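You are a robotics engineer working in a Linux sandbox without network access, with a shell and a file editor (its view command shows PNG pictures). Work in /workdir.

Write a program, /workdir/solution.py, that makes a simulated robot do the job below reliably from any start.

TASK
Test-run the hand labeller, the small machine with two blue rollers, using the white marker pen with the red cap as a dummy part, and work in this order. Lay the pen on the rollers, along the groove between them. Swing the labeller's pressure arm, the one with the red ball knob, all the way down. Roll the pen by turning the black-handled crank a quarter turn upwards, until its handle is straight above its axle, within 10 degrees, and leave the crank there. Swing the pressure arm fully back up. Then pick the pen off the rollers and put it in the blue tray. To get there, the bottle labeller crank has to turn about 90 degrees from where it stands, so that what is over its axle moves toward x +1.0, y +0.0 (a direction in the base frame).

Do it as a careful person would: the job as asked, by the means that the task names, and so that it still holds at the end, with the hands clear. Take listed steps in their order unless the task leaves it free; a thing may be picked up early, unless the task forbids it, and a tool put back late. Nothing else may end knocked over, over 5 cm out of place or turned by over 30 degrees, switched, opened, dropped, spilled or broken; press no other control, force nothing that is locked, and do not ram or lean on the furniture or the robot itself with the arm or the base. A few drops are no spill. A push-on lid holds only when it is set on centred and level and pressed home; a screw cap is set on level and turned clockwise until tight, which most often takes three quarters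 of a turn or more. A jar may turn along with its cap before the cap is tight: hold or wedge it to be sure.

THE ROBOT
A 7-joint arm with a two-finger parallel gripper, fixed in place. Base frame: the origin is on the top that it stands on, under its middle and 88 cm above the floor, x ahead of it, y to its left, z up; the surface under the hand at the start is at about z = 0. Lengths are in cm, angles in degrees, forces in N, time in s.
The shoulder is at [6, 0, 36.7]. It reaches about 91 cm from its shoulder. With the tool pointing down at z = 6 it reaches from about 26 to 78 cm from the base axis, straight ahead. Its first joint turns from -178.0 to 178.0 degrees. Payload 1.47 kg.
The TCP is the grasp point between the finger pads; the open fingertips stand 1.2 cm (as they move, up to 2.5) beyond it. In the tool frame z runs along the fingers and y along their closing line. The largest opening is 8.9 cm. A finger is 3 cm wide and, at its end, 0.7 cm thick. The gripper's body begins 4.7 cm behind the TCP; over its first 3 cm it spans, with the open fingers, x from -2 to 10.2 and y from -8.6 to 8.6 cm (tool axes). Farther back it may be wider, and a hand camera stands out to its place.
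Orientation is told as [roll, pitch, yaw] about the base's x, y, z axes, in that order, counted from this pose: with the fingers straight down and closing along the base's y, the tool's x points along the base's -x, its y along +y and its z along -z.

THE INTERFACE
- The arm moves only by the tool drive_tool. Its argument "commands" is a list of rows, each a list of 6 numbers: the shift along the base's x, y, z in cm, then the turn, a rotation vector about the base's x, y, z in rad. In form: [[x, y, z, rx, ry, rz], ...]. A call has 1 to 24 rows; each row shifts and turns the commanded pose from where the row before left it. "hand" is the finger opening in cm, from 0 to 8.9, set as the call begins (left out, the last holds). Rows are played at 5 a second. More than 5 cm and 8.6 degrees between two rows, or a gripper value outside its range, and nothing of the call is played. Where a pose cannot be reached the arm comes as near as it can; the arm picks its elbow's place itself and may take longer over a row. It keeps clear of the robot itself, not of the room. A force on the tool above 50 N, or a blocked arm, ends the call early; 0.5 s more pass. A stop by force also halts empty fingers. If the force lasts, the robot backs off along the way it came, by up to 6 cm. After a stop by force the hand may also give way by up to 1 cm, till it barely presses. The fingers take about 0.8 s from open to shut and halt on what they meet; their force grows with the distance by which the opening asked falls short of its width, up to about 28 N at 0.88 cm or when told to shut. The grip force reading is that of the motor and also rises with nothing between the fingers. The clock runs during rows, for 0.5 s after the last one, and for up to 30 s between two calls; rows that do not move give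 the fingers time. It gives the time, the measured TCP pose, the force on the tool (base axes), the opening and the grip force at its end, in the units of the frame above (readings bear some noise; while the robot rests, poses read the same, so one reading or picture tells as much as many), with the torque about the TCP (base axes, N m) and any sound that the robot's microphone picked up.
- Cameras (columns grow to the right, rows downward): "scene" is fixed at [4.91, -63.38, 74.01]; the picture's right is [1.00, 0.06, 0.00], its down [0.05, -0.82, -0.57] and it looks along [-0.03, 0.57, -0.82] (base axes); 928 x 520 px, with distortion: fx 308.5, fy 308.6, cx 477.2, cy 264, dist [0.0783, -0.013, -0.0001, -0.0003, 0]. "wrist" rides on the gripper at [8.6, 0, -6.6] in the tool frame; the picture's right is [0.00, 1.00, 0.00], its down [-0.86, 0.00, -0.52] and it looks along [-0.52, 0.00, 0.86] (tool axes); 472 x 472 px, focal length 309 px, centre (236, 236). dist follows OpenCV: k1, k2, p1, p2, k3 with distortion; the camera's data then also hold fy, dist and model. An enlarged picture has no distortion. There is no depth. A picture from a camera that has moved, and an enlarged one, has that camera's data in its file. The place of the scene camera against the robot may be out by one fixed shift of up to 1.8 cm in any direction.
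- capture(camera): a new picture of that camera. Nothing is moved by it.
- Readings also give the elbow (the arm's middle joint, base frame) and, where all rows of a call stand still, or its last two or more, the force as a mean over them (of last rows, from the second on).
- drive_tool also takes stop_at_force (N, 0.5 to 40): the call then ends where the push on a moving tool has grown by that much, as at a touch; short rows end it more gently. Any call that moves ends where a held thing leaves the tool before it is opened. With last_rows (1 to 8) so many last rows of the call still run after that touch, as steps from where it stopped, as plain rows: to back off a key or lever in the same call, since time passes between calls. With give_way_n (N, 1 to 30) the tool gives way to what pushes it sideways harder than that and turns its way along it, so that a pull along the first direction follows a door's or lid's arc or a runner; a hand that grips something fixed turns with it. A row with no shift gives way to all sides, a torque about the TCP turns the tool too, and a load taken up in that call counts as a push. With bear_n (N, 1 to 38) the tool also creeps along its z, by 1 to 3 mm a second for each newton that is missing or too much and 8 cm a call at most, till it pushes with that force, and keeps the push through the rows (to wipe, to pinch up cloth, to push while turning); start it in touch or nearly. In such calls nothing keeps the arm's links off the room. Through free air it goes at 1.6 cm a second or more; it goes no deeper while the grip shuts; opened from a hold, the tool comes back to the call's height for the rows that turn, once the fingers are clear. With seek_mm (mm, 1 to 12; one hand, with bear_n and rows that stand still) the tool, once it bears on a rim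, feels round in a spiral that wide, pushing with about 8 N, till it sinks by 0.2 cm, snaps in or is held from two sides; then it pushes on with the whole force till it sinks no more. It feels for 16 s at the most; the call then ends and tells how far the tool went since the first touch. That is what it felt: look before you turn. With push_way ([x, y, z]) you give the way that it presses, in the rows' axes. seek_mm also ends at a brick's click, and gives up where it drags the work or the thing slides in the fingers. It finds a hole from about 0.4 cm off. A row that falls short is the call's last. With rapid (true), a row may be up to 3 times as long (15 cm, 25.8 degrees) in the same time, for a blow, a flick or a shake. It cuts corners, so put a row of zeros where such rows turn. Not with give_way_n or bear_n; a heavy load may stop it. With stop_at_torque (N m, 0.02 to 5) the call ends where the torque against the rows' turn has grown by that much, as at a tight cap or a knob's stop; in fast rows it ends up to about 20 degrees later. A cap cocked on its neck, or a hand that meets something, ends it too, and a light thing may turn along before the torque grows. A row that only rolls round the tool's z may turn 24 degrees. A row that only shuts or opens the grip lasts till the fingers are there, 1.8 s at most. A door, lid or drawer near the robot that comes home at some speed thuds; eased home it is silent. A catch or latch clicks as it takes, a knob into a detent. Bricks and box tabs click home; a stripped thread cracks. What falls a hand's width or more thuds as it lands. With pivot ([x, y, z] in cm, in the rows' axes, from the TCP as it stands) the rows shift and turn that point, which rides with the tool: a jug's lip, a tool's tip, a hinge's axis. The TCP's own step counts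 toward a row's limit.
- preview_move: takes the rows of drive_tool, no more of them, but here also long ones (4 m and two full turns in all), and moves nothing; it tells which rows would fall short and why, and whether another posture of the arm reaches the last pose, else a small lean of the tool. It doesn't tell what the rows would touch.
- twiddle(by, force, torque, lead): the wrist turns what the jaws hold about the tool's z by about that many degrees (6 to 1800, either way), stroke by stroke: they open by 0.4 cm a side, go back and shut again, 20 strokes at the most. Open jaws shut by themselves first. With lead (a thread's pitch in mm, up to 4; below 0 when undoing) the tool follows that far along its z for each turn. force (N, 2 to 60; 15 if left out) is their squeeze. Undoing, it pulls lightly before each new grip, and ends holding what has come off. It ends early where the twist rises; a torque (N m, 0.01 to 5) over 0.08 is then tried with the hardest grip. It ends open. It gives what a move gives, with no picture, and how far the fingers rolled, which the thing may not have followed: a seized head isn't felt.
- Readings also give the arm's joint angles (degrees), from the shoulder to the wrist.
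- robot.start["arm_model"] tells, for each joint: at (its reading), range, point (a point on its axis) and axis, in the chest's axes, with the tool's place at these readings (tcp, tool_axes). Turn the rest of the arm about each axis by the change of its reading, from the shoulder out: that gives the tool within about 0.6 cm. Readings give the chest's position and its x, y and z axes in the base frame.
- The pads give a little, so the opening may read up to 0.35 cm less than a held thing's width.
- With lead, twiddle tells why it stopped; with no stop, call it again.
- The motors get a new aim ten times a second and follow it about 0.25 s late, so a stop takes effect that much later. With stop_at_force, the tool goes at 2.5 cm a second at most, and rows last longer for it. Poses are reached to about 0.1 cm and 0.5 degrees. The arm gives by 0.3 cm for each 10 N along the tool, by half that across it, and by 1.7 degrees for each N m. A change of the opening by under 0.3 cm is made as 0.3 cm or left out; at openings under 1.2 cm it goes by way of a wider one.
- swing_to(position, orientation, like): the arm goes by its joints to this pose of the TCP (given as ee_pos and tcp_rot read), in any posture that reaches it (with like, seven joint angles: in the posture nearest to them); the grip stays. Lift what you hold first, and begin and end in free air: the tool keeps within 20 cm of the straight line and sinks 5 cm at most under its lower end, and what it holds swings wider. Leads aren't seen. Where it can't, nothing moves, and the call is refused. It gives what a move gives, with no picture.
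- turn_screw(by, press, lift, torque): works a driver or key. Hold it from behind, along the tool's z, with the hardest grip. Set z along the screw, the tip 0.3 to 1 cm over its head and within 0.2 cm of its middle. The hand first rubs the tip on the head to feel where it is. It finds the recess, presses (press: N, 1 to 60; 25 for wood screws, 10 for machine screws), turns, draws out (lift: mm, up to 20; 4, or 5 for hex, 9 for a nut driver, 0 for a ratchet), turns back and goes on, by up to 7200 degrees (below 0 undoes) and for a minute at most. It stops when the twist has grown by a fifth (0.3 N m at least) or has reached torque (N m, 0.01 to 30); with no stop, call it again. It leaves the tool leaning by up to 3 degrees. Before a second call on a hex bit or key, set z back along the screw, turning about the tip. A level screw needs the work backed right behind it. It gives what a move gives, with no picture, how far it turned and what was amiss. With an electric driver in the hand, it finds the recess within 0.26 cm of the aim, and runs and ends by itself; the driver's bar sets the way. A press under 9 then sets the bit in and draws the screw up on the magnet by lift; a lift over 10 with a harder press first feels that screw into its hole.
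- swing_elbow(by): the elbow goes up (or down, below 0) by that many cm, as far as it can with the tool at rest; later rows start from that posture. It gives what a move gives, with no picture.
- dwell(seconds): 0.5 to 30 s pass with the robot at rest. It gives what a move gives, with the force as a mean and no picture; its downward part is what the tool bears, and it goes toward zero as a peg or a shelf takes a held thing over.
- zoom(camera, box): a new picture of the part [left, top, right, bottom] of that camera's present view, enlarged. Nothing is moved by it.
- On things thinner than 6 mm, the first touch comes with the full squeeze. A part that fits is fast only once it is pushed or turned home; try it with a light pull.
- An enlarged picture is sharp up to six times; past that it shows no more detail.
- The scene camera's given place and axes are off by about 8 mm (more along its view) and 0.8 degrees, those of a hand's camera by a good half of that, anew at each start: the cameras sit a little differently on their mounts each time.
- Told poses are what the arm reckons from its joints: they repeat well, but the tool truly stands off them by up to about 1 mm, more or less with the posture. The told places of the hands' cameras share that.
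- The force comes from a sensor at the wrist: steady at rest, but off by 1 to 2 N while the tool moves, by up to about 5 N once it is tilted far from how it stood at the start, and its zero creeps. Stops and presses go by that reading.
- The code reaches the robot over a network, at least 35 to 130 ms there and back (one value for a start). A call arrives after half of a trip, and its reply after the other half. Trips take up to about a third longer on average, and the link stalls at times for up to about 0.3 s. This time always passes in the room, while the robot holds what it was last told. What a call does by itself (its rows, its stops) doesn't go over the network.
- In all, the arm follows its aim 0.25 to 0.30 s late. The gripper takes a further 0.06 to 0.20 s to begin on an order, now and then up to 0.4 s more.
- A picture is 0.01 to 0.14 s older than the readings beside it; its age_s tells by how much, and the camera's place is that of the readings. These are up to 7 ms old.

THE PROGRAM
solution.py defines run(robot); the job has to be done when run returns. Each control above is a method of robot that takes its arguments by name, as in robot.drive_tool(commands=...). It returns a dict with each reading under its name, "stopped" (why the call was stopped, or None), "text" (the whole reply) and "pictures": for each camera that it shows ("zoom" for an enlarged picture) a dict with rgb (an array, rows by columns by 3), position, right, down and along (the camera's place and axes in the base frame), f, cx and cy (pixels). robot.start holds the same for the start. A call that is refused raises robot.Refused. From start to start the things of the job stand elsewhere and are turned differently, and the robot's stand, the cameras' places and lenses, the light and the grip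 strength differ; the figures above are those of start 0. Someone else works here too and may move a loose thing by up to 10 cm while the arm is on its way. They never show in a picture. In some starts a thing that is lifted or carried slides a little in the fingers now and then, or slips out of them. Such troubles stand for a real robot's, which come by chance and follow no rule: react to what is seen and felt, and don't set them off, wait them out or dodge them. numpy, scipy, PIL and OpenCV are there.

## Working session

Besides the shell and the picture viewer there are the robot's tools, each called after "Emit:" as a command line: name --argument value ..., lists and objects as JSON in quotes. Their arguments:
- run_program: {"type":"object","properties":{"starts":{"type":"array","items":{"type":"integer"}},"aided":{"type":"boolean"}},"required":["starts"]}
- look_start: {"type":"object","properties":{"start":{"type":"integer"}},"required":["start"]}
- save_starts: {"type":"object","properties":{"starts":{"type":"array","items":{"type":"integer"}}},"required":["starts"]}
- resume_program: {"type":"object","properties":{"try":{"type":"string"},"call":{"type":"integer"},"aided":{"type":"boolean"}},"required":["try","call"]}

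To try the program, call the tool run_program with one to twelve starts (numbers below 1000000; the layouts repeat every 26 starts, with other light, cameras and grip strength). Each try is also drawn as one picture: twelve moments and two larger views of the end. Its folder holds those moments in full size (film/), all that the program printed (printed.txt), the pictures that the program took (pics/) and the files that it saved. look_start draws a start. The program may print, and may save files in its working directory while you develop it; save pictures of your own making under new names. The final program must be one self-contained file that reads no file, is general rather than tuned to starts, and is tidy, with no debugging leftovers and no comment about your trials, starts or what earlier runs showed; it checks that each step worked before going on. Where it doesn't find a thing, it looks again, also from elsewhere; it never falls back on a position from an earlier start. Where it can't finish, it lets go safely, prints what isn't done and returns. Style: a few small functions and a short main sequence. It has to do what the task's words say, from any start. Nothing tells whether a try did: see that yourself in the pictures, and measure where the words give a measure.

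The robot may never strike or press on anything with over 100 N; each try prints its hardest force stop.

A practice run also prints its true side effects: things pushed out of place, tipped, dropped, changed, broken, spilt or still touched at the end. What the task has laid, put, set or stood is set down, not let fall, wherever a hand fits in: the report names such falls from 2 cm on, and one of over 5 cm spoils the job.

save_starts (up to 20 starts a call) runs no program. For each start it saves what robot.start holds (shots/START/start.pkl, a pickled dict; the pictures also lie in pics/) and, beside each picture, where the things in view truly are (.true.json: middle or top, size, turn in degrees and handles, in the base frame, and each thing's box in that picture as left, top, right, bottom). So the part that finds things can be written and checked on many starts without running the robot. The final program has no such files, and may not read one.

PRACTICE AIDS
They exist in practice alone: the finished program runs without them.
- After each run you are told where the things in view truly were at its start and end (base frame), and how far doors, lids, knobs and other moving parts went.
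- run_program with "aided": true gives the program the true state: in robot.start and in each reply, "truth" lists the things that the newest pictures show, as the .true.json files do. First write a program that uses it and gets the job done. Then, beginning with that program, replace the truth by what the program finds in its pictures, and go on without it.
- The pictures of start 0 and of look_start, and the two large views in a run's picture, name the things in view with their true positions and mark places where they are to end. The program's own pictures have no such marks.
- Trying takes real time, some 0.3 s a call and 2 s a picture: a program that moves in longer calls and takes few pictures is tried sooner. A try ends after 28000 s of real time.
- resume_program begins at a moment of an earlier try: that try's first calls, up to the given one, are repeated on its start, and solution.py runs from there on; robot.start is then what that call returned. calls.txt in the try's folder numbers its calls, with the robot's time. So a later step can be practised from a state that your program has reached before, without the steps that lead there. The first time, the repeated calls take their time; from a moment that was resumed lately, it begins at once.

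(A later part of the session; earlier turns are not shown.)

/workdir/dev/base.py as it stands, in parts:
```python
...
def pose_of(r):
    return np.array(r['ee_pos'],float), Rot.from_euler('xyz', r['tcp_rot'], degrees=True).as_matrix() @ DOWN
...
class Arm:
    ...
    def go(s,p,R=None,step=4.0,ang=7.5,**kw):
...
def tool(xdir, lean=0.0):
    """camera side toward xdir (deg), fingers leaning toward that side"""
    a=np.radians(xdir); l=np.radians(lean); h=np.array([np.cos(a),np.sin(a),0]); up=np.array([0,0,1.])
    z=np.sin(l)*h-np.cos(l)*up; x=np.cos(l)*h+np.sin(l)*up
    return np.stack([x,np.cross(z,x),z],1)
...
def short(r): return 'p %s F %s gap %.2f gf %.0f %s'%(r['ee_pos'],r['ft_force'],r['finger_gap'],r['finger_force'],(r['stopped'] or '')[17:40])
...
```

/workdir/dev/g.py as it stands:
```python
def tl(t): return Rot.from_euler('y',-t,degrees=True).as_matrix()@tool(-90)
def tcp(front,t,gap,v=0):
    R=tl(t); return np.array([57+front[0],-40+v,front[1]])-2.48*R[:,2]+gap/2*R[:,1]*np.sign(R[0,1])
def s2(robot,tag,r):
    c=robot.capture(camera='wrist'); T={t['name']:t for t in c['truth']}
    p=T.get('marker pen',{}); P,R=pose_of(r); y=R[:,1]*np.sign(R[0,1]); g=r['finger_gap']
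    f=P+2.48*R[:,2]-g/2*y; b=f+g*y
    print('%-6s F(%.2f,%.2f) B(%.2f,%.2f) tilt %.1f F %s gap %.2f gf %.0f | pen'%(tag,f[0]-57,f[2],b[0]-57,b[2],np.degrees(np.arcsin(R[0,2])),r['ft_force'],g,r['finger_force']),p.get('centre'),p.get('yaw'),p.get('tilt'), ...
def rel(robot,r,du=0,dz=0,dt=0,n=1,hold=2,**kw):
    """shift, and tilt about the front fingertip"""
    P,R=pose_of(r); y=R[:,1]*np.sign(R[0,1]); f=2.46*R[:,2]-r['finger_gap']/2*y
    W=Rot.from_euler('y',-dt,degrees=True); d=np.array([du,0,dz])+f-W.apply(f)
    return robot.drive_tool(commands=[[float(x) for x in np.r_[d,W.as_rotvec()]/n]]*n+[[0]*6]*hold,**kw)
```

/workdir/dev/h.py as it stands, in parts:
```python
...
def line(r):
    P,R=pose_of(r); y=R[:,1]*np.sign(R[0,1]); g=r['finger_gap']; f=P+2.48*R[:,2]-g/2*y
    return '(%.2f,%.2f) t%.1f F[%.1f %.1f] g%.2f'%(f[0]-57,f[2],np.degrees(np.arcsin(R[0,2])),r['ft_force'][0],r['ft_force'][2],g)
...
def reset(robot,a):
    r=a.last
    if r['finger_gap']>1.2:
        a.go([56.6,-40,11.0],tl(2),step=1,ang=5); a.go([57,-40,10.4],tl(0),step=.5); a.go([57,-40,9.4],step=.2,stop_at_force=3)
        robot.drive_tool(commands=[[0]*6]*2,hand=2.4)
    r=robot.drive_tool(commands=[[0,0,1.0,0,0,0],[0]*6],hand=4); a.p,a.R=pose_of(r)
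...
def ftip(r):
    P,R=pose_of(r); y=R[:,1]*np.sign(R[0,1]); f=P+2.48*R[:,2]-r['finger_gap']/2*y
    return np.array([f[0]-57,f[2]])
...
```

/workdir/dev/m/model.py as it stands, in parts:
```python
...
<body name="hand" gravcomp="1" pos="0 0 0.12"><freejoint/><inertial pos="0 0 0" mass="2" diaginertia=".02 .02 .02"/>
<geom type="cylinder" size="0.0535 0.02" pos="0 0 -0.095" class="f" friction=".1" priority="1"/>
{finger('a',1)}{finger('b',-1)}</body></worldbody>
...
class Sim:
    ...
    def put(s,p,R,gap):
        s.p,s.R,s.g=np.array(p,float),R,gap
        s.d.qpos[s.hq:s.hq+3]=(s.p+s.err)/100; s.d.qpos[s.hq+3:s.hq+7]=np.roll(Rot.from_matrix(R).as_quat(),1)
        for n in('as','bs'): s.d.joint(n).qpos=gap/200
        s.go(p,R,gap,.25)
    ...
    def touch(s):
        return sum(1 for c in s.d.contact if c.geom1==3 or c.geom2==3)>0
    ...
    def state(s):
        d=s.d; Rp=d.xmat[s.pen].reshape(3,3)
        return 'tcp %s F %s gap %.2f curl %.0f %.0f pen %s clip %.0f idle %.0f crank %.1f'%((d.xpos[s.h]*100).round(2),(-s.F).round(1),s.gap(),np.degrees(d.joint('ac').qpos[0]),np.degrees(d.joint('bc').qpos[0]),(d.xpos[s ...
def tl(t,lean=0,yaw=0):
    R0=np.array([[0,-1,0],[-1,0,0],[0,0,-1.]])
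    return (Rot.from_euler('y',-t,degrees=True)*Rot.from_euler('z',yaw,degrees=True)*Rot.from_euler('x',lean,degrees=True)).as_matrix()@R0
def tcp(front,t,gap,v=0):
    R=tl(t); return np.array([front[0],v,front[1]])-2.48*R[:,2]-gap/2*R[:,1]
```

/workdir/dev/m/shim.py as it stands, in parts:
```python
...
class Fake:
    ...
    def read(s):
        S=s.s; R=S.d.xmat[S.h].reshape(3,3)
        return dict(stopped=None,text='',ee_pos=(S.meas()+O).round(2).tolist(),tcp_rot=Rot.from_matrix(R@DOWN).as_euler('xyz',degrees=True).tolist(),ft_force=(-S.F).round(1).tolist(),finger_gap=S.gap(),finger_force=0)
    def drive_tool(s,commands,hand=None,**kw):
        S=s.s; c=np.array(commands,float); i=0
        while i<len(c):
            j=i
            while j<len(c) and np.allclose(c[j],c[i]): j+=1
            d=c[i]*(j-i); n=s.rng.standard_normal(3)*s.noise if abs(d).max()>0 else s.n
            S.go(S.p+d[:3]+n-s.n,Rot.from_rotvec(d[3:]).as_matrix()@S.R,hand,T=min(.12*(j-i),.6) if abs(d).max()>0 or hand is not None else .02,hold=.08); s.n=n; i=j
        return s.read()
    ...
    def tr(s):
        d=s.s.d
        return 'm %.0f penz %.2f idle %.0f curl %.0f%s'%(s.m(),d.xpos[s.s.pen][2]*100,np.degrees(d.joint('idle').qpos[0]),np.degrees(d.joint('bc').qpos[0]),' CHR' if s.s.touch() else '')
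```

```bash
cd /workdir; sed -n '/^class H/,/def log/p' dev/m/ex.py >> dev/h.py; cat >> dev/h.py <<'E'
def attempt3(robot,g=2.8,t0=1,press=9,soft=3,slide=-1.5,e=(0,0),v0=.5,log=False):
    h=H(robot,g,t0,u=-1.25+e[0],z=8.2+e[1],v=v0); out=[]
    def note(tag): out.append(tag+' '+line(h.last)+(' '+(robot.tr() if hasattr(robot,'tr') else tr(robot)) if log else ''))
    h.mv(dz=-1.3,step=.3); h.press(4.5); h.mv(du=.4); h.push(8); h.press(press); note('seat')
    o=ftip(h.last)-[-.68,7.03]
    if soft:
        h.mv(du=-.05*(h.fu-soft),dz=.1); h.push(soft); note('soft')
        for i in range(3):
            h.mv(dt=1.7,dz=.06*max(0,h.fz-2)/(3-i)); h.push(soft)
    else: h.mv(dt=5,dz=.06*(h.fz-3))
    note('tilt'); h.push(5)
    if slide: h.mv(dv=slide,step=.3); note('slide')
    h.mv(-.1+o[0]-h.u,7.3+o[1]-h.z,8-h.t); note('low'); r=h.last
    ok=np.hypot(h.fu,h.fz)<2.5
    if ok: h.a.last=r=robot.drive_tool(commands=[[0]*6]*2,hand=0)
    ok=1.4<r['finger_gap']<2
    if log!=None: print('OK  ' if ok else 'FAIL',g,t0,press,soft,slide,e,' | '.join(out),'close %.2f'%r['finger_gap'])
    if not hasattr(robot,'tr'):
        h.a.p,h.a.R=pose_of(r)
        if r['finger_gap']>2: r['finger_gap']=0
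        reset(robot,h.a); robot.start.update(robot.dwell(seconds=.5))
    return ok
E
cd dev/m; cat > ex.py <<'E'
from shim import *
exec(open('../base.py').read()+open('../g.py').read()+open('../h.py').read())
if __name__=='__main__':
    for kw in (dict(),dict(g=3),dict(g=2.6),dict(t0=2),dict(t0=2,g=3),dict(soft=0),dict(soft=0,g=3,t0=2),dict(slide=0),dict(press=6),dict(press=12),dict(soft=2),dict(soft=4.5)):
        attempt3(Fake(),log=True,**kw)
E
python ex.py | sed 's/ g[0-9.]* / /g; s/penz //g'
```

```text
FAIL 2.8 1 9 3 -1.5 (0, 0) seat (-0.63,7.18) t1.2 F[-8.7 9.0] m -8 6.86 idle 32 curl -0 CHR | soft (-0.65,7.20) t1.1 F[-2.2 4.7] m -13 6.84 idle 29 curl -0 CHR | tilt (-0.67,7.12) t5.9 F[-2.4 2.0] m -14 6.75 idle 27 curl -0 | slide (-0.67,7.04) t5.6 F[-5.0 2.8] m -11 6.73 idle 26 curl -0 | low (-0.43,7.46) t7.3 F[-6.8 3.7] m -16 7.00 idle 33 curl -0 close 2.93
FAIL 3 1 9 3 -1.5 (0, 0) seat (-0.68,7.08) t1.5 F[-9.0 8.8] m -1 6.85 idle 31 curl -0 CHR | soft (-0.69,7.12) t1.3 F[-2.3 4.7] m -6 6.83 idle 28 curl -0 CHR | tilt (-0.71,7.05) t5.8 F[-2.6 2.1] m -8 6.76 idle 25 curl -0 | slide (-0.68,7.03) t5.6 F[-5.1 3.7] m -10 6.73 idle 24 curl -0 | low (-0.51,7.33) t7.3 F[-7.3 3.5] m -14 6.93 idle 29 curl -0 close 3.14
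FAIL 2.6 1 9 3 -1.5 (0, 0) seat (-0.58,7.19) t1.0 F[-8.5 8.7] m -22 6.74 idle 25 curl 2 CHR | soft (-0.59,7.25) t0.9 F[-2.9 5.3] m -22 6.78 idle 26 curl 1 | tilt (-0.64,7.16) t5.8 F[-2.6 2.0] m -18 6.75 idle 27 curl -0 | slide (-0.56,7.17) t5.6 F[-4.4 3.6] m -25 6.71 idle 25 curl -0 | low (-0.30,7.47) t7.5 F[-4.7 2.2] m -45 6.79 idle 19 curl -0 close 2.69
FAIL 2.8 2 9 3 -1.5 (0, 0) seat (-0.63,7.16) t1.4 F[-8.2 8.8] m -4 6.89 idle 26 curl 0 | soft (-0.66,7.15) t1.9 F[-2.9 4.9] m -6 6.86 idle 24 curl -0 | tilt (-0.71,7.06) t6.9 F[-2.4 1.9] m -9 6.76 idle 21 curl -0 | slide (-0.68,7.03) t6.6 F[-5.2 3.6] m -10 6.73 idle 20 curl -0 | low (-0.45,7.43) t7.3 F[-7.2 3.7] m -14 7.00 idle 26 curl -0 close 2.93
FAIL 3 2 9 3 -1.5 (0, 0) seat (-0.67,7.05) t1.6 F[-8.6 8.5] m 5 6.89 idle 26 curl -0 CHR | soft (-0.70,7.07) t1.9 F[-2.7 4.5] m 1 6.86 idle 23 curl -0 | tilt (-0.72,7.06) t6.8 F[-2.4 2.2] m -5 6.80 idle 18 curl -0 | slide (-0.68,7.04) t6.5 F[-5.1 3.9] m -10 6.74 idle 16 curl -0 | low (-0.54,7.29) t7.3 F[-7.6 3.6] m -13 6.90 idle 19 curl -0 close 3.14
FAIL 2.8 1 9 0 -1.5 (0, 0) seat (-0.63,7.18) t1.2 F[-8.7 9.0] m -8 6.86 idle 32 curl -0 CHR | tilt (-0.63,7.18) t5.6 F[-4.6 2.0] m -10 6.84 idle 31 curl -0 | slide (-0.47,7.27) t5.7 F[-3.2 2.9] m -34 6.72 idle 24 curl -0 | low (-0.31,7.44) t7.6 F[-4.1 1.8] m -46 6.77 idle 20 curl -0 close 2.87
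OK   3 2 9 0 -1.5 (0, 0) seat (-0.67,7.05) t1.6 F[-8.6 8.5] m 5 6.89 idle 26 curl -0 CHR | tilt (-0.69,7.04) t6.4 F[-5.9 2.5] m 7 6.90 idle 26 curl -0 | slide (-0.45,6.98) t6.9 F[-1.0 -0.4] m 62 7.41 idle 47 curl -0 | low (-0.13,7.30) t8.0 F[-0.4 -0.1] m 72 7.72 idle 65 curl -0 close 1.54
FAIL 2.8 1 9 3 0 (0, 0) seat (-0.63,7.18) t1.2 F[-8.7 9.0] m -8 6.86 idle 32 curl -0 CHR | soft (-0.65,7.20) t1.1 F[-2.2 4.7] m -13 6.84 idle 29 curl -0 CHR | tilt (-0.67,7.12) t5.9 F[-2.4 2.0] m -14 6.75 idle 27 curl -0 | low (-0.42,7.49) t7.4 F[-6.2 3.4] m -19 7.00 idle 33 curl -0 close 2.91
FAIL 2.8 1 6 3 -1.5 (0, 0) seat (-0.63,7.19) t1.2 F[-7.0 5.8] m -10 6.85 idle 31 curl -0 CHR | soft (-0.63,7.21) t1.0 F[-2.4 2.5] m -15 6.82 idle 28 curl -0 CHR | tilt (-0.63,7.17) t5.8 F[-2.6 1.6] m -17 6.76 idle 26 curl -0 | slide (-0.51,7.22) t5.7 F[-3.9 3.4] m -30 6.71 idle 24 curl -0 | low (-0.31,7.46) t7.6 F[-4.2 1.9] m -44 6.80 idle 20 curl -0 close 2.88
FAIL 2.8 1 12 3 -1.5 (0, 0) seat (-0.63,7.16) t1.3 F[-10.0 11.8] m -8 6.84 idle 32 curl 1 CHR | soft (-0.64,7.19) t1.2 F[-2.2 7.0] m -10 6.85 idle 31 curl -0 CHR | tilt (-0.69,7.07) t5.8 F[-2.5 2.0] m -11 6.75 idle 28 curl -0 | slide (-0.68,7.03) t5.6 F[-5.2 3.3] m -10 6.73 idle 27 curl -0 | low (-0.45,7.43) t7.3 F[-7.3 3.8] m -14 7.00 idle 34 curl -0 close 2.94
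FAIL 2.8 1 9 2 -1.5 (0, 0) seat (-0.63,7.18) t1.2 F[-8.7 9.0] m -8 6.86 idle 32 curl -0 CHR | soft (-0.64,7.21) t1.0 F[-1.3 4.4] m -13 6.83 idle 29 curl -0 CHR | tilt (-0.68,7.11) t5.9 F[-1.7 1.9] m -13 6.76 idle 26 curl -0 | slide (-0.68,7.03) t5.6 F[-4.9 2.8] m -10 6.73 idle 26 curl -0 | low (-0.44,7.45) t7.3 F[-7.0 3.7] m -14 7.02 idle 33 curl -0 close 2.93
FAIL 2.8 1 9 4.5 -1.5 (0, 0) seat (-0.63,7.18) t1.2 F[-8.7 9.0] m -8 6.86 idle 32 curl -0 CHR | soft (-0.63,7.20) t1.1 F[-4.7 5.9] m -12 6.84 idle 30 curl -0 CHR | tilt (-0.65,7.11) t5.7 F[-4.3 2.3] m -14 6.75 idle 27 curl -0 | slide (-0.63,7.11) t5.6 F[-4.6 3.0] m -17 6.72 idle 26 curl -0 | low (-0.41,7.47) t7.4 F[-6.1 3.3] m -24 6.96 idle 32 curl -0 close 2.91
```

```bash
cd /workdir; cat dev/base.py dev/g.py dev/h.py > solution.py; cat >> solution.py <<'E'
def run(robot):
    r=robot.dwell(seconds=0.5); robot.start.update(r); a=Arm(robot)
    for lean,yaw,v in ((0,0,0),(0,0,4.5),(0,15,0),(0,-15,0),(15,0,0),(25,0,0),(25,0,3),(35,0,0),(45,0,0),(35,0,3),(45,0,3)):
        R=Rot.from_euler('z',yaw,degrees=True).as_matrix()@tool(-90,lean)
        p=np.array([56.3,-40+v,8.1])-(2.46*R[:,2]-1.5*R[:,0]*(lean>0)); p[0]=56.3
        a.go(p+[-.5,0,.5],R,hand=3); a.go(p); robot.dwell(seconds=.5)
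        r=a.go(p+[2.5,0,0],step=.2,stop_at_force=2.5); r=robot.dwell(seconds=.5)
        print(lean,yaw,v,short(r),r['wrist_torque'],r['joint angles'])
        a.go(p+[-.5,0,.5])
E
```

```text
(no output)
```

Emit:
resume_program --try "008_start0" --call 63 --aided true

```text
start 0: the program ran to its end; ended at 168 s after 67 calls; force stops 0; side effects: crimper lever is still touched; picture: runs/028_start0/film.png
truly, at the start (base frame, cm): marker pen middle [40.2, -47.2, 0.9], turned -12.0 degrees; bottle labeller rollers top [57.0, -40.0, 6.7], turned -90.0 degrees; bottle labeller pressure arm middle [64.2, -40.0, 20.6], turned to -0.0 degrees (shut 0.0, open 85.0); bottle labeller crank middle [54.0, -43.8, 6.0], turned to 90.0 degrees (shut 0.0, open 360.0); catch tray middle [6.2, -68.1, 2.5], turned 158.0 degrees; bottle cap middle [28.0, -30.0, 9.3], turned -61.0 degrees; bottle cap middle [20.0, -21.0, 9.3], turned 155.0 degrees; pill bottle middle [20.0, -39.0, 4.9], turned -40.0 degrees; vial crimper lever middle [52.8, -17.4, 30.0], turned to -0.0 degrees (shut 0.0, open 70.0); pill bottle middle [28.0, -30.0, 4.9], turned -61.0 degrees
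truly, at the end (base frame, cm): marker pen middle [56.9, -40.1, 6.9], turned 90.0 degrees; bottle labeller pressure arm middle [64.2, -40.0, 20.6], turned to -0.0 degrees (shut 0.0, open 85.0); bottle labeller crank middle [54.9, -43.8, 6.9], turned to 178.1 degrees (shut 0.0, open 360.0); catch tray middle [6.2, -68.1, 2.5], turned 158.0 degrees; bottle labeller idle roller middle [59.1, -40.0, 6.0], turned to -72.8 degrees (shut 0.0, open 360.0); label roll middle [71.5, -40.0, 5.0], turned 144.0 degrees; desiccant canister middle [36.0, -25.4, 1.0], turned 16.0 degrees; vial crimper lever middle [52.8, -17.4, 30.0], turned to -0.0 degrees (shut 0.0, open 70.0); bottle cap middle [28.0, -30.0, 9.3], turned -61.0 degrees; desiccant canister middle [36.1, -20.9, 1.0], turned -162.0 degrees; vial crimper ram middle [54.5, -11.0, 16.6], slid to 0.0 (shut 0.0, open 4.5); pill bottle middle [28.0, -30.0, 4.9], turned -61.0 degrees; syrup filler stroke dial middle [70.5, -66.9, 9.0], turned to 90.0 degrees (shut 0.0, open 180.0); desiccant canister middle [35.8, -16.5, 1.0], turned -107.0 degrees; pill bottle middle [20.0, -39.0, 4.9], turned -40.0 degrees; bottle cap middle [20.0, -21.0, 9.3], turned 155.0 degrees
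truly, parts that move: bottle labeller pressure arm turns from 0 (shut) to 85 (open) degrees: -0 at the start, -0 to -0 on the way, -0 at the end; bottle labeller crank turns from 0 (shut) to 360 (open) degrees: 90 at the start, 90 to 178.1 on the way, 178.1 at the end; vial crimper lever turns from 0 (shut) to 70 (open) degrees: -0 at the start, -0 to -0 on the way, -0 at the end; bottle labeller idle roller turns from 0 (shut) to 360 (open) degrees: -72.8 at the start, -72.8 to -72.8 on the way, -72.8 at the end; syrup filler stroke dial turns from 0 (shut) to 180 (open) degrees: 90 at the start, 90 to 90 on the way, 90 at the end; vial crimper ram slides from 0 (shut) to 45 (open) mm: 0 at the start, 0 to 0 on the way, 0 at the end
0 0 0 p [57.5, -40.06, 10.61] F [-0.6, 0.3, 0.1] gap 2.96 gf 0  [-0.03, -0.07, 0.01] [-54.8, 54.2, 24.2, 77.4, -24.7, 53.3, 65.7]
0 0 4.5 p [57.47, -35.51, 10.54] F [-0.6, 0.3, -0.2] gap 2.96 gf 0  [-0.02, -0.08, 0.0] [-53.2, 49.4, 24.0, 86.5, -23.8, 49.3, 69.0]
0 15 0 p [57.17, -39.94, 10.55] F [-2.1, 0.8, 0.3] gap 2.96 gf 0  [-0.08, -0.25, 0.01] [-55.2, 54.0, 24.7, 78.1, -25.4, 53.4, 50.8]
0 -15 0 p [57.4, -39.92, 10.52] F [-0.2, -0.2, 0.5] gap 2.96 gf 0  [0.03, -0.05, 0.0] [-50.7, 53.1, 18.2, 77.3, -18.2, 52.8, 76.5]
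15 0 0 p [57.49, -40.85, 10.9] F [-0.1, -0.4, -0.2] gap 2.96 gf 0  [0.07, -0.01, 0.02] [-44.4, 47.6, 11.0, 87.7, -31.9, 40.0, 76.4]
25 0 0 p [57.46, -40.22, 10.98] F [0.2, -0.6, 0.5] gap 2.96 gf 0  [0.13, 0.01, 0.0] [-36.0, 45.0, 2.5, 93.2, -41.3, 34.5, 88.3]
25 0 3 p [57.46, -37.29, 10.99] F [-0.4, -0.9, 0.7] gap 2.96 gf 0  [0.18, -0.07, 0.02] [-32.2, 42.5, 0.8, 97.5, -42.5, 33.6, 93.0]
35 0 0 p [57.55, -39.86, 10.94] F [-0.3, -0.5, 0.7] gap 2.96 gf 0  [0.15, -0.04, 0.03] [-25.4, 44.8, -8.0, 96.4, -52.0, 31.0, 103.5]
45 0 0 p [58.02, -39.31, 10.89] F [-0.3, -1.3, 1.1] gap 2.96 gf 0  [0.27, -0.04, 0.04] [-15.4, 46.8, -16.6, 97.3, -62.7, 31.7, 118.8]
35 0 3 p [56.93, -36.88, 11.0] F [0.0, -0.9, 0.8] gap 2.92 gf 0  [0.14, 0.0, -0.02] [-21.2, 41.9, -10.2, 101.6, -52.9, 30.3, 107.3]
45 0 3 p [54.88, -39.93, 12.83] F [0.1, -1.1, 1.1] gap 2.96 gf 0  [0.25, 0.0, -0.01] [-13.8, 42.1, -19.8, 102.9, -61.5, 31.9, 121.6]
```

```bash
cd /workdir/dev/m; sed -i 's/size="0.0535 0.02"/size="0.054 0.02"/' model.py; cat > opt2.py <<'E'
from model import *
import sys, multiprocessing as mp
DG=float(sys.argv[1]) if len(sys.argv)>1 else 0
names='g t1 u1 z1 u2 z2 t2 u3 z3 t3 u4 z4 t4'.split()
x0=np.array([2.75-DG,5,-.6,6.8,-.75,6.4,1,-.65,6.6,2,-.55,6.85,4.5])
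sd=np.array([.15,1,.12,.12,.15,.2,.6,.15,.15,.8,.12,.12,1])
def world(k):
    r=np.random.default_rng(k); U=lambda a,b:r.uniform(a,b)
    return dict(clip=U(70,168),err=(U(-.05,.05),0,U(-.05,.05)),terr=U(-.4,.4),mu=U(.5,.6),mur=U(.45,.65),muf=U(.6,1.1),spring=U(.07,.13),th=U(.42,.56),pr=U(.12,.25),soft=U(.85,1.3),step=U(.1,.18))
def mval(s):
    d=s.d; tip=d.body('at').xpos+d.body('at').xmat.reshape(3,3)@[0,-.025,.06]; pen=d.xpos[s.pen]
    return np.degrees(np.arctan2(pen[2]-.06,.0205-pen[0])-np.arctan2(tip[2]-pen[2],pen[0]-tip[0]))
def play(x,w,log=False):
    g,t1,u1,z1,u2,z2,t2,u3,z3,t3,u4,z4,t4=x
    s=Sim(**w); s.put(tcp((-1.1,7.5),t1,g),tl(t1),g); fm=0; ch=0
    for i,(u,z,t) in enumerate(((-1.05,z1,t1),(u1,z1,t1),(u2,z2,t2),(u3,z3,t3),(u4,z4,t4))):
        if i==3: g+=DG
        s.go(tcp((u,z),t,g),tl(t),g,T=.3,hold=.05); fm=max(fm,np.linalg.norm(s.F)); ch+=s.touch()
        if log: print(s.state(),'m %.0f'%mval(s),s.touch())
    m=mval(s)
    return min(m,30)-.5*max(0,fm-14)-3*ch,m>10,ch>0
def ev(a): return np.mean([play(a[0],world(k)) for k in a[1]],0)
if __name__=='__main__':
    rng=np.random.default_rng(0); m=x0.copy(); S=sd.copy()
    for it in range(16):
        X=m+S*rng.standard_normal((32,len(m))); X[0]=m; ks=rng.integers(0,10**6,5)
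        r=np.array([ev((x,ks)) for x in X]); o=np.argsort(-r[:,0])[:8]
        m=X[o].mean(0); S=.8*S+.2*X[o].std(0)*1.2
        print(it,r[0].round(2),r[o].mean(0).round(2),m.round(2).tolist(),flush=True)
    play(m,{},True)
E
(timeout 1500 python opt2.py 0 > o0.txt &  timeout 1500 python opt2.py .32 > o1.txt & ) ; sleep 570; tail -n 20 o0.txt o1.txt
```

```text
==> o0.txt <==
1 [-2.77  0.    1.  ] [-0.06  0.02  0.55] [2.92, 4.6, -0.76, 6.88, -0.73, 6.48, 1.7, -0.65, 6.5, 2.59, -0.4, 6.84, 3.19]
2 [1.78 0.   0.  ] [0.27 0.02 0.43] [2.96, 4.45, -0.71, 6.79, -0.78, 6.49, 1.75, -0.58, 6.47, 2.69, -0.39, 6.77, 3.24]
3 [4.66 0.   0.  ] [3.81 0.12 0.4 ] [2.95, 4.41, -0.78, 6.77, -0.77, 6.49, 1.96, -0.55, 6.45, 2.56, -0.33, 6.77, 3.23]
4 [10.38  0.6   0.  ] [8.18 0.62 0.72] [2.9, 4.36, -0.78, 6.76, -0.82, 6.47, 1.75, -0.51, 6.43, 2.56, -0.24, 6.72, 2.54]
5 [9.67 0.6  0.2 ] [7.14 0.57 0.48] [2.88, 4.77, -0.79, 6.69, -0.83, 6.49, 1.84, -0.53, 6.44, 2.65, -0.25, 6.67, 3.12]
6 [1.14 0.   0.  ] [-1.26  0.    0.22] [2.88, 4.54, -0.77, 6.65, -0.82, 6.51, 2.06, -0.58, 6.44, 2.62, -0.24, 6.69, 3.47]
7 [10.   0.4  0. ] [6.46 0.38 0.42] [2.92, 4.9, -0.77, 6.65, -0.75, 6.52, 2.06, -0.52, 6.42, 2.9, -0.22, 6.68, 2.75]
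8 [10.2  0.6  0. ] [8.01 0.48 0.28] [2.94, 4.56, -0.81, 6.68, -0.69, 6.52, 2.03, -0.53, 6.4, 2.63, -0.15, 6.68, 3.19]
9 [11.7  0.8  0. ] [8.99 0.65 0.35] [2.93, 4.57, -0.85, 6.7, -0.69, 6.53, 2.21, -0.52, 6.33, 2.81, -0.09, 6.69, 3.54]
10 [9.53 0.4  0.  ] [8.74 0.55 0.4 ] [2.95, 4.87, -0.86, 6.61, -0.66, 6.5, 2.31, -0.5, 6.4, 2.19, -0.1, 6.67, 3.86]
11 [8.09 0.4  0.6 ] [7.44 0.37 0.3 ] [2.96, 4.88, -0.87, 6.54, -0.66, 6.52, 2.34, -0.52, 6.44, 2.6, -0.07, 6.7, 4.51]
12 [11.5  0.8  0. ] [10.68  0.7   0.38] [2.94, 5.22, -0.89, 6.52, -0.77, 6.53, 2.34, -0.4, 6.36, 2.55, -0.11, 6.62, 4.16]
13 [17.28  1.    0.6 ] [18.5   1.    0.52] [2.94, 5.24, -0.96, 6.58, -0.68, 6.53, 2.28, -0.4, 6.39, 2.64, -0.08, 6.6, 4.68]
14 [14.14  0.6   0.  ] [13.01  0.68  0.22] [2.95, 5.36, -0.93, 6.48, -0.66, 6.59, 2.27, -0.37, 6.37, 2.92, 0.0, 6.59, 4.69]
15 [13.62  0.6   0.  ] [16.86  0.82  0.42] [2.93, 5.33, -0.97, 6.37, -0.71, 6.68, 2.39, -0.31, 6.29, 2.9, -0.01, 6.55, 4.97]
tcp [ 0.36 -0.08  9.78] F [-4.3  3.  13. ] gap 2.98 curl -0 -0 pen [ 0.   -0.    6.78] clip 111 idle 2 crank 0.5 m -8 False
tcp [ 0.44 -0.13  9.62] F [-2.1  0.8  9.5] gap 2.95 curl 1 -0 pen [ 0.01 -0.01  6.79] clip 111 idle 2 crank 1.0 m -6 False
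tcp [ 0.71 -0.13  9.64] F [-2.6  0.1  6.6] gap 3.02 curl -0 -0 pen [ 0.06 -0.01  6.89] clip 116 idle 11 crank 1.0 m 2 False
tcp [ 0.87 -0.13  9.52] F [-10.3   3.6  14. ] gap 3.25 curl -0 -0 pen [ 0.12 -0.01  6.96] clip 129 idle 24 crank 1.0 m 17 False
tcp [ 0.8  -0.14  9.55] F [-13.2   3.4  11.6] gap 3.19 curl -0 -0 pen [ 0.14 -0.02  6.99] clip 132 idle 26 crank 1.0 m 21 False

==> o1.txt <==
0 [1.04 0.   0.  ] [5.83 0.32 0.2 ] [2.49, 4.26, -0.59, 6.71, -0.79, 6.38, 1.13, -0.68, 6.7, 1.96, -0.65, 6.82, 4.94]
1 [14.32  0.8   0.  ] [12.9   0.87  0.25] [2.44, 4.28, -0.63, 6.66, -0.81, 6.41, 1.23, -0.67, 6.75, 2.06, -0.62, 6.89, 4.8]
2 [9.15 0.6  0.  ] [9.81 0.65 0.25] [2.56, 3.85, -0.62, 6.61, -0.79, 6.47, 1.11, -0.67, 6.84, 2.33, -0.65, 6.85, 4.71]
3 [16.32  0.8   0.  ] [11.92  0.62  0.12] [2.58, 3.55, -0.66, 6.62, -0.77, 6.42, 1.0, -0.66, 6.85, 2.65, -0.67, 6.83, 4.38]
4 [15.27  0.8   0.2 ] [15.09  0.78  0.35] [2.51, 3.48, -0.71, 6.54, -0.75, 6.45, 0.86, -0.65, 6.92, 2.55, -0.61, 6.8, 3.94]
5 [21.16  1.    0.  ] [16.83  0.82  0.43] [2.53, 3.48, -0.72, 6.44, -0.76, 6.46, 0.61, -0.57, 6.95, 2.48, -0.61, 6.81, 4.76]
6 [19.67  1.    0.2 ] [17.51  0.98  0.52] [2.51, 2.8, -0.78, 6.38, -0.77, 6.41, 0.41, -0.52, 7.0, 2.58, -0.55, 6.85, 5.53]
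7 [20.88  1.    1.  ] [21.87  0.95  0.45] [2.54, 3.18, -0.81, 6.41, -0.74, 6.38, 0.63, -0.51, 7.04, 2.78, -0.55, 6.95, 5.14]
8 [18.78  0.8   0.4 ] [20.09  0.82  0.45] [2.5, 2.91, -0.87, 6.46, -0.77, 6.39, 0.44, -0.51, 7.09, 2.64, -0.5, 6.89, 5.21]
9 [27.31  1.    0.4 ] [24.59  1.    0.6 ] [2.53, 2.65, -0.93, 6.49, -0.76, 6.49, 0.31, -0.51, 7.08, 2.4, -0.49, 6.92, 5.15]
10 [22.64  1.    0.8 ] [21.85  1.    0.45] [2.52, 2.63, -0.89, 6.45, -0.8, 6.44, 0.44, -0.5, 7.11, 2.15, -0.49, 6.98, 5.05]
11 [24.1  1.   0.8] [23.44  0.98  0.57] [2.48, 2.66, -0.86, 6.43, -0.81, 6.41, 0.38, -0.48, 7.12, 2.26, -0.47, 6.92, 5.45]
12 [26.67  1.    0.2 ] [27.36  1.    0.3 ] [2.46, 2.3, -0.86, 6.43, -0.8, 6.42, 0.41, -0.47, 7.14, 2.05, -0.52, 6.89, 5.98]
13 [27.6  1.   0.8] [28.44  1.    0.5 ] [2.46, 2.66, -0.93, 6.44, -0.84, 6.42, 0.46, -0.45, 7.11, 2.03, -0.52, 6.9, 5.92]
```

```bash
cd /workdir; pkill -f opt2.py; cat >> dev/h.py <<'E'
WA=(2.46,[(-.9,6.5,2.6,0),(-.82,6.42,.45,0),(-.46,7.11,2.05,.33),(-.52,6.9,5.9,0)])
WB=(2.93,[(-.95,6.45,5.3,0),(-.7,6.65,2.4,0),(-.35,6.33,2.9,0),(-.05,6.57,4.9,0)])
def attempt4(robot,W,slide=-1.5,e=(0,0),v0=.5,log=False,de=(0,0,0)):
    g,way=W
    h=H(robot,g,7,u=-1.25+e[0],z=8.2+e[1],v=v0); out=[]
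    def note(tag,l=False): out.append(tag+line(h.last)+(' '+(robot.tr() if hasattr(robot,'tr') else tr(robot)) if log and l else ''))
    h.mv(dz=-1.3,step=.3); h.press(5); h.mv(du=.4); h.push(5); h.press(8); note('seat')
    o=ftip(h.last)-[-.72,7.05]+de[:2]
    for i,(u,z,t,dg) in enumerate(way):
        h.mv(u+o[0]-h.u,z+o[1]-h.z,t+de[2]-h.t,dg,step=.2,hold=2 if dg else 1)
        if i: note('',i!=2)
    if slide: h.mv(dv=slide,step=.3); note('slide')
    h.mv(-.1+o[0]-h.u,7.3+o[1]-h.z,8-h.t); note('low'); r=h.last
    ok=np.hypot(h.fu,h.fz)<2.5
    if ok: h.a.last=r=robot.drive_tool(commands=[[0]*6]*2,hand=0)
    ok=1.4<r['finger_gap']<2
    if log!=None: print('OK  ' if ok else 'FAIL',g,slide,e,de,' | '.join(out),'close %.2f'%r['finger_gap'])
    if not hasattr(robot,'tr'):
        h.a.p,h.a.R=pose_of(r)
        if r['finger_gap']>2: r['finger_gap']=0
        reset(robot,h.a); robot.start.update(robot.dwell(seconds=.5))
    return ok
E
cd dev/m; cat > ex.py <<'E'
from shim import *
exec(open('../base.py').read()+open('../g.py').read()+open('../h.py').read())
if __name__=='__main__':
    for W in (WA,WB):
        for s in (0,-1.5): attempt4(Fake(),W,s,log=True)
E
python ex.py; cd /workdir; cat dev/base.py dev/g.py dev/h.py > solution.py; cat >> solution.py <<'E'
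def run(robot):
    r=robot.dwell(seconds=0.5); robot.start.update(r)
    for i in range(2):
        for W in (WA,WB):
            for s in (0,-1.5): attempt4(robot,W,s,log=True)
E
```

```text
FAIL 2.46 0 (0, 0) (0, 0, 0) seat(-0.68,7.03) t6.2 F[-6.7 8.0] g2.58 | (-0.61,7.17) t0.8 F[-3.2 12.1] g2.58 m -22 penz 6.73 idle -6 curl 3 CHR | (-0.65,7.18) t1.7 F[-4.1 2.9] g2.88 | (-0.70,7.04) t5.4 F[-4.6 4.1] g2.88 m 7 penz 6.90 idle 13 curl -0 | low(-0.55,7.29) t7.2 F[-7.9 3.7] g2.94 close 2.94
OK   2.46 -1.5 (0, 0) (0, 0, 0) seat(-0.68,7.03) t6.2 F[-6.7 8.0] g2.58 | (-0.61,7.17) t0.8 F[-3.2 12.1] g2.58 m -22 penz 6.73 idle -6 curl 3 CHR | (-0.65,7.18) t1.7 F[-4.1 2.9] g2.88 | (-0.70,7.04) t5.4 F[-4.6 4.1] g2.88 m 7 penz 6.90 idle 13 curl -0 | slide(-0.47,6.93) t5.9 F[-0.8 1.5] g2.83 | low(-0.10,7.26) t8.0 F[-0.4 -0.1] g2.80 close 1.54
FAIL 2.93 0 (0, 0) (0, 0, 0) seat(-0.69,7.04) t6.2 F[-6.6 7.9] g3.05 | (-0.69,7.09) t2.3 F[-3.5 7.8] g3.06 m -1 penz 6.86 idle 8 curl -0 | (-0.67,6.99) t2.1 F[-10.4 14.0] g3.26 | (-0.65,6.99) t3.3 F[-13.7 12.1] g3.20 m 16 penz 6.95 idle 20 curl -0 | low(-0.50,7.30) t7.3 F[-7.1 3.3] g3.06 close 3.06
OK   2.93 -1.5 (0, 0) (0, 0, 0) seat(-0.69,7.04) t6.2 F[-6.6 7.9] g3.05 | (-0.69,7.09) t2.3 F[-3.5 7.8] g3.06 m -1 penz 6.86 idle 8 curl -0 | (-0.67,6.99) t2.1 F[-10.4 14.0] g3.26 | (-0.65,6.99) t3.3 F[-13.7 12.1] g3.20 m 16 penz 6.95 idle 20 curl -0 | slide(0.13,6.71) t5.1 F[0.6 2.3] g2.95 | low(-0.09,7.27) t8.0 F[-0.2 -0.2] g2.93 close 1.54
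```

Emit:
resume_program --try "008_start0" --call 63 --aided true

```text
start 0: the program crashed; ended at 99 s after 11 calls; force stops 0; side effects: labeller idler is still touched; marker is still touched; picture: runs/029_start0/film.png
truly, at the start (base frame, cm): marker pen middle [40.2, -47.2, 0.9], turned -12.0 degrees; bottle labeller rollers top [57.0, -40.0, 6.7], turned -90.0 degrees; bottle labeller pressure arm middle [64.2, -40.0, 20.6], turned to -0.0 degrees (shut 0.0, open 85.0); bottle labeller crank middle [54.0, -43.8, 6.0], turned to 90.0 degrees (shut 0.0, open 360.0); catch tray middle [6.2, -68.1, 2.5], turned 158.0 degrees; bottle cap middle [28.0, -30.0, 9.3], turned -61.0 degrees; bottle cap middle [20.0, -21.0, 9.3], turned 155.0 degrees; pill bottle middle [20.0, -39.0, 4.9], turned -40.0 degrees; vial crimper lever middle [52.8, -17.4, 30.0], turned to -0.0 degrees (shut 0.0, open 70.0); pill bottle middle [28.0, -30.0, 4.9], turned -61.0 degrees
truly, at the end (base frame, cm): marker pen middle [57.0, -40.1, 6.9], turned 90.0 degrees; bottle labeller rollers top [57.0, -40.0, 6.7], turned -90.0 degrees; bottle labeller pressure arm middle [64.2, -40.0, 20.6], turned to -0.0 degrees (shut 0.0, open 85.0); bottle labeller crank middle [54.9, -43.8, 6.9], turned to 178.1 degrees (shut 0.0, open 360.0); catch tray middle [6.2, -68.1, 2.5], turned 158.0 degrees; bottle labeller idle roller middle [59.1, -40.0, 6.0], turned to -60.4 degrees (shut 0.0, open 360.0); label roll middle [71.5, -40.0, 5.0], turned 144.0 degrees; desiccant canister middle [36.0, -25.4, 1.0], turned 16.0 degrees; vial crimper ram middle [54.5, -11.0, 16.6], slid to -0.0 (shut 0.0, open 4.5); desiccant canister middle [36.1, -20.9, 1.0], turned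 -162.0 degrees; syrup filler stroke dial middle [70.5, -66.9, 9.0], turned to 90.0 degrees (shut 0.0, open 180.0); bottle cap middle [28.0, -30.0, 9.3], turned -61.0 degrees; pill bottle middle [28.0, -30.0, 4.9], turned -61.0 degrees; desiccant canister middle [35.8, -16.5, 1.0], turned -107.0 degrees; pill bottle middle [20.0, -39.0, 4.9], turned -40.0 degrees; bottle cap middle [20.0, -21.0, 9.3], turned 155.0 degrees
truly, parts that move: bottle labeller pressure arm turns from 0 (shut) to 85 (open) degrees: -0 at the start, -0 to -0 on the way, -0 at the end; bottle labeller crank turns from 0 (shut) to 360 (open) degrees: 90 at the start, 90 to 178.1 on the way, 178.1 at the end; vial crimper lever turns from 0 (shut) to 70 (open) degrees: -0 at the start, -0 to -0 on the way, -0 at the end; bottle labeller idle roller turns from 0 (shut) to 360 (open) degrees: -72.8 at the start, -72.8 to -60.3 on the way, -60.4 at the end; syrup filler stroke dial turns from 0 (shut) to 180 (open) degrees: 90 at the start, 90 to 90 on the way, 90 at the end; vial crimper ram slides from 0 (shut) to 45 (open) mm: -0 at the start, -0 to -0 on the way, -0 at the end
Traceback (most recent call last):
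  File "solution.py", line 207, in run
    for s in (0,-1.5): attempt4(robot,W,s,log=True)
                       ~~~~~~~~^^^^^^^^^^^^^^^^^^^^
  File "solution.py", line 191, in attempt4
    if i: note('',i!=2)
          ~~~~^^^^^^^^^
  File "solution.py", line 186, in note
    def note(tag,l=False): out.append(tag+line(h.last)+(' '+(robot.tr() if hasattr(robot,'tr') else tr(robot)) if log and l else ''))
                                                             ~~~~~~~~^^
Refused: no such method
```

```bash
cd /workdir; sed -i "s/hasattr(robot,'tr')/(type(robot).__name__=='Fake')/g; s/hasattr(s.r,'tr')/(type(s.r).__name__=='Fake')/g" dev/h.py; cat dev/base.py dev/g.py dev/h.py > solution.py; cat >> solution.py <<'E'
def run(robot):
    r=robot.dwell(seconds=0.5); robot.start.update(r)
    for i in range(2):
        for W in (WA,WB):
            for s in (0,-1.5): attempt4(robot,W,s,log=True)
E
```

```text
(no output)
```

Emit:
resume_program --try "008_start0" --call 63 --aided true

```text
start 0: the program ran to its end; ended at 246 s after 128 calls; force stops 0; side effects: labeller idler was changed; picture: runs/030_start0/film.png
truly, at the start (base frame, cm): marker pen middle [40.2, -47.2, 0.9], turned -12.0 degrees; bottle labeller rollers top [57.0, -40.0, 6.7], turned -90.0 degrees; bottle labeller pressure arm middle [64.2, -40.0, 20.6], turned to -0.0 degrees (shut 0.0, open 85.0); bottle labeller crank middle [54.0, -43.8, 6.0], turned to 90.0 degrees (shut 0.0, open 360.0); catch tray middle [6.2, -68.1, 2.5], turned 158.0 degrees; bottle cap middle [28.0, -30.0, 9.3], turned -61.0 degrees; bottle cap middle [20.0, -21.0, 9.3], turned 155.0 degrees; pill bottle middle [20.0, -39.0, 4.9], turned -40.0 degrees; vial crimper lever middle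 [52.8, -17.4, 30.0], turned to -0.0 degrees (shut 0.0, open 70.0); pill bottle middle [28.0, -30.0, 4.9], turned -61.0 degrees
truly, at the end (base frame, cm): marker pen middle [57.1, -40.4, 6.8], turned 90.0 degrees; bottle labeller rollers top [57.0, -40.0, 6.7], turned -90.0 degrees; bottle labeller pressure arm middle [64.2, -40.0, 20.6], turned to -0.0 degrees (shut 0.0, open 85.0); bottle labeller crank middle [54.9, -43.8, 6.9], turned to 178.2 degrees (shut 0.0, open 360.0); catch tray middle [6.2, -68.1, 2.5], turned 158.0 degrees; bottle labeller idle roller middle [59.1, -40.0, 6.0], turned to -69.7 degrees (shut 0.0, open 360.0); label roll middle [71.5, -40.0, 5.0], turned 144.0 degrees; syrup filler stroke dial middle [70.5, -66.9, 9.0], turned to 90.0 degrees (shut 0.0, open 180.0); desiccant canister middle [36.0, -25.4, 1.0], turned 16.0 degrees; vial crimper ram middle [54.5, -11.0, 16.6], slid to -0.0 (shut 0.0, open 4.5); desiccant canister middle [36.1, -20.9, 1.0], turned -162.0 degrees; bottle cap middle [28.0, -30.0, 9.3], turned -61.0 degrees; pill bottle middle [28.0, -30.0, 4.9], turned -61.0 degrees; desiccant canister middle [35.8, -16.5, 1.0], turned -107.0 degrees; pill bottle middle [20.0, -39.0, 4.9], turned -40.0 degrees; bottle cap middle [20.0, -21.0, 9.3], turned 155.0 degrees
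truly, parts that move: bottle labeller pressure arm turns from 0 (shut) to 85 (open) degrees: -0 at the start, -0 to -0 on the way, -0 at the end; bottle labeller crank turns from 0 (shut) to 360 (open) degrees: 90 at the start, 90 to 178.2 on the way, 178.2 at the end; vial crimper lever turns from 0 (shut) to 70 (open) degrees: -0 at the start, -0 to -0 on the way, -0 at the end; bottle labeller idle roller turns from 0 (shut) to 360 (open) degrees: -72.8 at the start, -74 to -52 on the way, -69.7 at the end; syrup filler stroke dial turns from 0 (shut) to 180 (open) degrees: 90 at the start, 90 to 90 on the way, 90 at the end; vial crimper ram slides from 0 (shut) to 45 (open) mm: -0 at the start, -0 to -0 on the way, -0 at the end
.6 F[-6.0 8.0] g2.55 | (-0.61,7.21) t0.6 F[-4.8 11.9] g2.58 pen z6.9 c85 cr178.1 id-59.8 | (-0.60,7.15) t1.6 F[-3.5 1.9] g2.96 | (-0.59,7.12) t5.4 F[-4.9 4.2] g2.75 pen z6.9 c89 cr178.1 id-63.4 | low(-0.35,7.43) t7.3 F[-7.4 4.4] g2.79 close 2.79
FAIL 2.46 -1.5 (0, 0) (0, 0, 0) seat(-0.66,7.08) t6.7 F[-5.8 8.1] g2.58 | (-0.67,7.22) t1.1 F[-2.6 11.4] g2.65 pen z6.9 c65 cr178.2 id-57.7 | (-0.64,7.16) t1.9 F[-2.6 2.1] g2.92 | (-0.64,7.07) t5.6 F[-4.5 3.6] g2.75 pen z6.9 c73 cr178.1 id-62.8 | slide(-0.64,7.04) t5.4 F[-7.7 5.4] g2.79 | low(-0.26,7.47) t7.6 F[-6.1 4.4] g2.75 close 2.75
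FAIL 2.93 0 (0, 0) (0, 0, 0) seat(-0.66,7.00) t6.6 F[-5.9 7.6] g3.09 | (-0.70,7.04) t2.8 F[-2.8 8.3] g3.13 pen z7.0 c62 cr178.2 id-71.2 | (-0.69,6.99) t2.4 F[-9.2 14.2] g3.20 | (-0.67,6.95) t3.7 F[-12.3 11.8] g3.20 pen z6.8 c56 cr178.2 id-62.9 | low(-0.65,7.09) t7.2 F[-6.3 2.3] g3.09 close 3.09
FAIL 2.93 -1.5 (0, 0) (0, 0, 0) seat(-0.68,7.07) t6.5 F[-6.3 7.3] g2.99 | (-0.66,7.11) t2.2 F[-3.9 8.2] g2.99 pen z6.9 c49 cr178.2 id-69.5 | (-0.67,7.04) t2.3 F[-10.6 14.0] g3.16 | (-0.67,6.97) t3.7 F[-14.4 11.8] g3.13 pen z6.8 c49 cr178.2 id-65.7 | slide(-0.66,6.97) t3.3 F[-16.1 14.1] g3.20 | low(-0.60,7.12) t6.8 F[-9.0 3.4] g3.03 close 3.03
FAIL 2.46 0 (0, 0) (0, 0, 0) seat(-0.72,7.12) t6.6 F[-5.7 7.4] g2.55 | (-0.69,7.23) t0.7 F[-4.4 12.0] g2.58 pen z6.8 c29 cr178.1 id-58.6 | (-0.73,7.21) t1.7 F[-3.7 2.2] g2.96 | (-0.69,7.12) t5.3 F[-4.6 3.5] g2.75 pen z6.8 c36 cr178.1 id-63.8 | low(-0.45,7.49) t7.3 F[-8.9 5.2] g2.79 close 2.79
FAIL 2.46 -1.5 (0, 0) (0, 0, 0) seat(-0.73,7.13) t7.0 F[-7.1 8.0] g2.52 | (-0.73,7.17) t1.0 F[-3.4 9.1] g2.52 pen z6.8 c17 cr178.1 id-63.7 | (-0.65,7.22) t2.0 F[-2.8 1.5] g2.89 | (-0.68,7.17) t5.9 F[-4.4 2.8] g2.89 pen z6.8 c16 cr178.1 id-65.3 | slide(-0.62,7.14) t5.9 F[-3.2 2.7] g2.89 | low(-0.30,7.51) t7.9 F[-4.7 2.8] g2.89 close 2.89
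FAIL 2.93 0 (0, 0) (0, 0, 0) seat(-0.73,7.06) t6.4 F[-6.4 8.2] g2.99 | (-0.70,7.11) t2.3 F[-3.7 8.8] g2.99 pen z6.8 c5 cr178.1 id-66.4 | (-0.73,7.04) t2.6 F[-10.6 14.5] g3.13 | (-0.73,7.00) t3.5 F[-12.9 11.2] g3.13 pen z6.8 c9 cr178.1 id-67.5 | low(-0.64,7.22) t7.1 F[-8.4 3.9] g3.03 close 3.03
FAIL 2.93 -1.5 (0, 0) (0, 0, 0) seat(-0.70,7.05) t6.5 F[-5.8 7.1] g3.03 | (-0.73,7.06) t2.5 F[-6.0 9.4] g3.09 pen z6.8 c10 cr178.2 id-69.5 | (-0.71,7.05) t2.4 F[-12.6 14.4] g3.20 | (-0.71,7.01) t3.5 F[-15.2 12.6] g3.20 pen z6.8 c10 cr178.2 id-66.1 | slide(-0.62,6.98) t3.5 F[-16.7 15.7] g3.23 | low(-0.57,7.13) t7.0 F[-9.5 4.1] g3.09 close 3.09
```

```bash
cd /workdir; cat runs/030*/printed.txt | sed 's/ cr17[78].[0-9]//g'
```

```text
FAIL 2.46 0 (0, 0) (0, 0, 0) seat(-0.67,7.06) t6.6 F[-6.0 8.0] g2.55 | (-0.61,7.21) t0.6 F[-4.8 11.9] g2.58 pen z6.9 c85 id-59.8 | (-0.60,7.15) t1.6 F[-3.5 1.9] g2.96 | (-0.59,7.12) t5.4 F[-4.9 4.2] g2.75 pen z6.9 c89 id-63.4 | low(-0.35,7.43) t7.3 F[-7.4 4.4] g2.79 close 2.79
FAIL 2.46 -1.5 (0, 0) (0, 0, 0) seat(-0.66,7.08) t6.7 F[-5.8 8.1] g2.58 | (-0.67,7.22) t1.1 F[-2.6 11.4] g2.65 pen z6.9 c65 id-57.7 | (-0.64,7.16) t1.9 F[-2.6 2.1] g2.92 | (-0.64,7.07) t5.6 F[-4.5 3.6] g2.75 pen z6.9 c73 id-62.8 | slide(-0.64,7.04) t5.4 F[-7.7 5.4] g2.79 | low(-0.26,7.47) t7.6 F[-6.1 4.4] g2.75 close 2.75
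FAIL 2.93 0 (0, 0) (0, 0, 0) seat(-0.66,7.00) t6.6 F[-5.9 7.6] g3.09 | (-0.70,7.04) t2.8 F[-2.8 8.3] g3.13 pen z7.0 c62 id-71.2 | (-0.69,6.99) t2.4 F[-9.2 14.2] g3.20 | (-0.67,6.95) t3.7 F[-12.3 11.8] g3.20 pen z6.8 c56 id-62.9 | low(-0.65,7.09) t7.2 F[-6.3 2.3] g3.09 close 3.09
FAIL 2.93 -1.5 (0, 0) (0, 0, 0) seat(-0.68,7.07) t6.5 F[-6.3 7.3] g2.99 | (-0.66,7.11) t2.2 F[-3.9 8.2] g2.99 pen z6.9 c49 id-69.5 | (-0.67,7.04) t2.3 F[-10.6 14.0] g3.16 | (-0.67,6.97) t3.7 F[-14.4 11.8] g3.13 pen z6.8 c49 id-65.7 | slide(-0.66,6.97) t3.3 F[-16.1 14.1] g3.20 | low(-0.60,7.12) t6.8 F[-9.0 3.4] g3.03 close 3.03
FAIL 2.46 0 (0, 0) (0, 0, 0) seat(-0.72,7.12) t6.6 F[-5.7 7.4] g2.55 | (-0.69,7.23) t0.7 F[-4.4 12.0] g2.58 pen z6.8 c29 id-58.6 | (-0.73,7.21) t1.7 F[-3.7 2.2] g2.96 | (-0.69,7.12) t5.3 F[-4.6 3.5] g2.75 pen z6.8 c36 id-63.8 | low(-0.45,7.49) t7.3 F[-8.9 5.2] g2.79 close 2.79
FAIL 2.46 -1.5 (0, 0) (0, 0, 0) seat(-0.73,7.13) t7.0 F[-7.1 8.0] g2.52 | (-0.73,7.17) t1.0 F[-3.4 9.1] g2.52 pen z6.8 c17 id-63.7 | (-0.65,7.22) t2.0 F[-2.8 1.5] g2.89 | (-0.68,7.17) t5.9 F[-4.4 2.8] g2.89 pen z6.8 c16 id-65.3 | slide(-0.62,7.14) t5.9 F[-3.2 2.7] g2.89 | low(-0.30,7.51) t7.9 F[-4.7 2.8] g2.89 close 2.89
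FAIL 2.93 0 (0, 0) (0, 0, 0) seat(-0.73,7.06) t6.4 F[-6.4 8.2] g2.99 | (-0.70,7.11) t2.3 F[-3.7 8.8] g2.99 pen z6.8 c5 id-66.4 | (-0.73,7.04) t2.6 F[-10.6 14.5] g3.13 | (-0.73,7.00) t3.5 F[-12.9 11.2] g3.13 pen z6.8 c9 id-67.5 | low(-0.64,7.22) t7.1 F[-8.4 3.9] g3.03 close 3.03
FAIL 2.93 -1.5 (0, 0) (0, 0, 0) seat(-0.70,7.05) t6.5 F[-5.8 7.1] g3.03 | (-0.73,7.06) t2.5 F[-6.0 9.4] g3.09 pen z6.8 c10 id-69.5 | (-0.71,7.05) t2.4 F[-12.6 14.4] g3.20 | (-0.71,7.01) t3.5 F[-15.2 12.6] g3.20 pen z6.8 c10 id-66.1 | slide(-0.62,6.98) t3.5 F[-16.7 15.7] g3.23 | low(-0.57,7.13) t7.0 F[-9.5 4.1] g3.09 close 3.09
```

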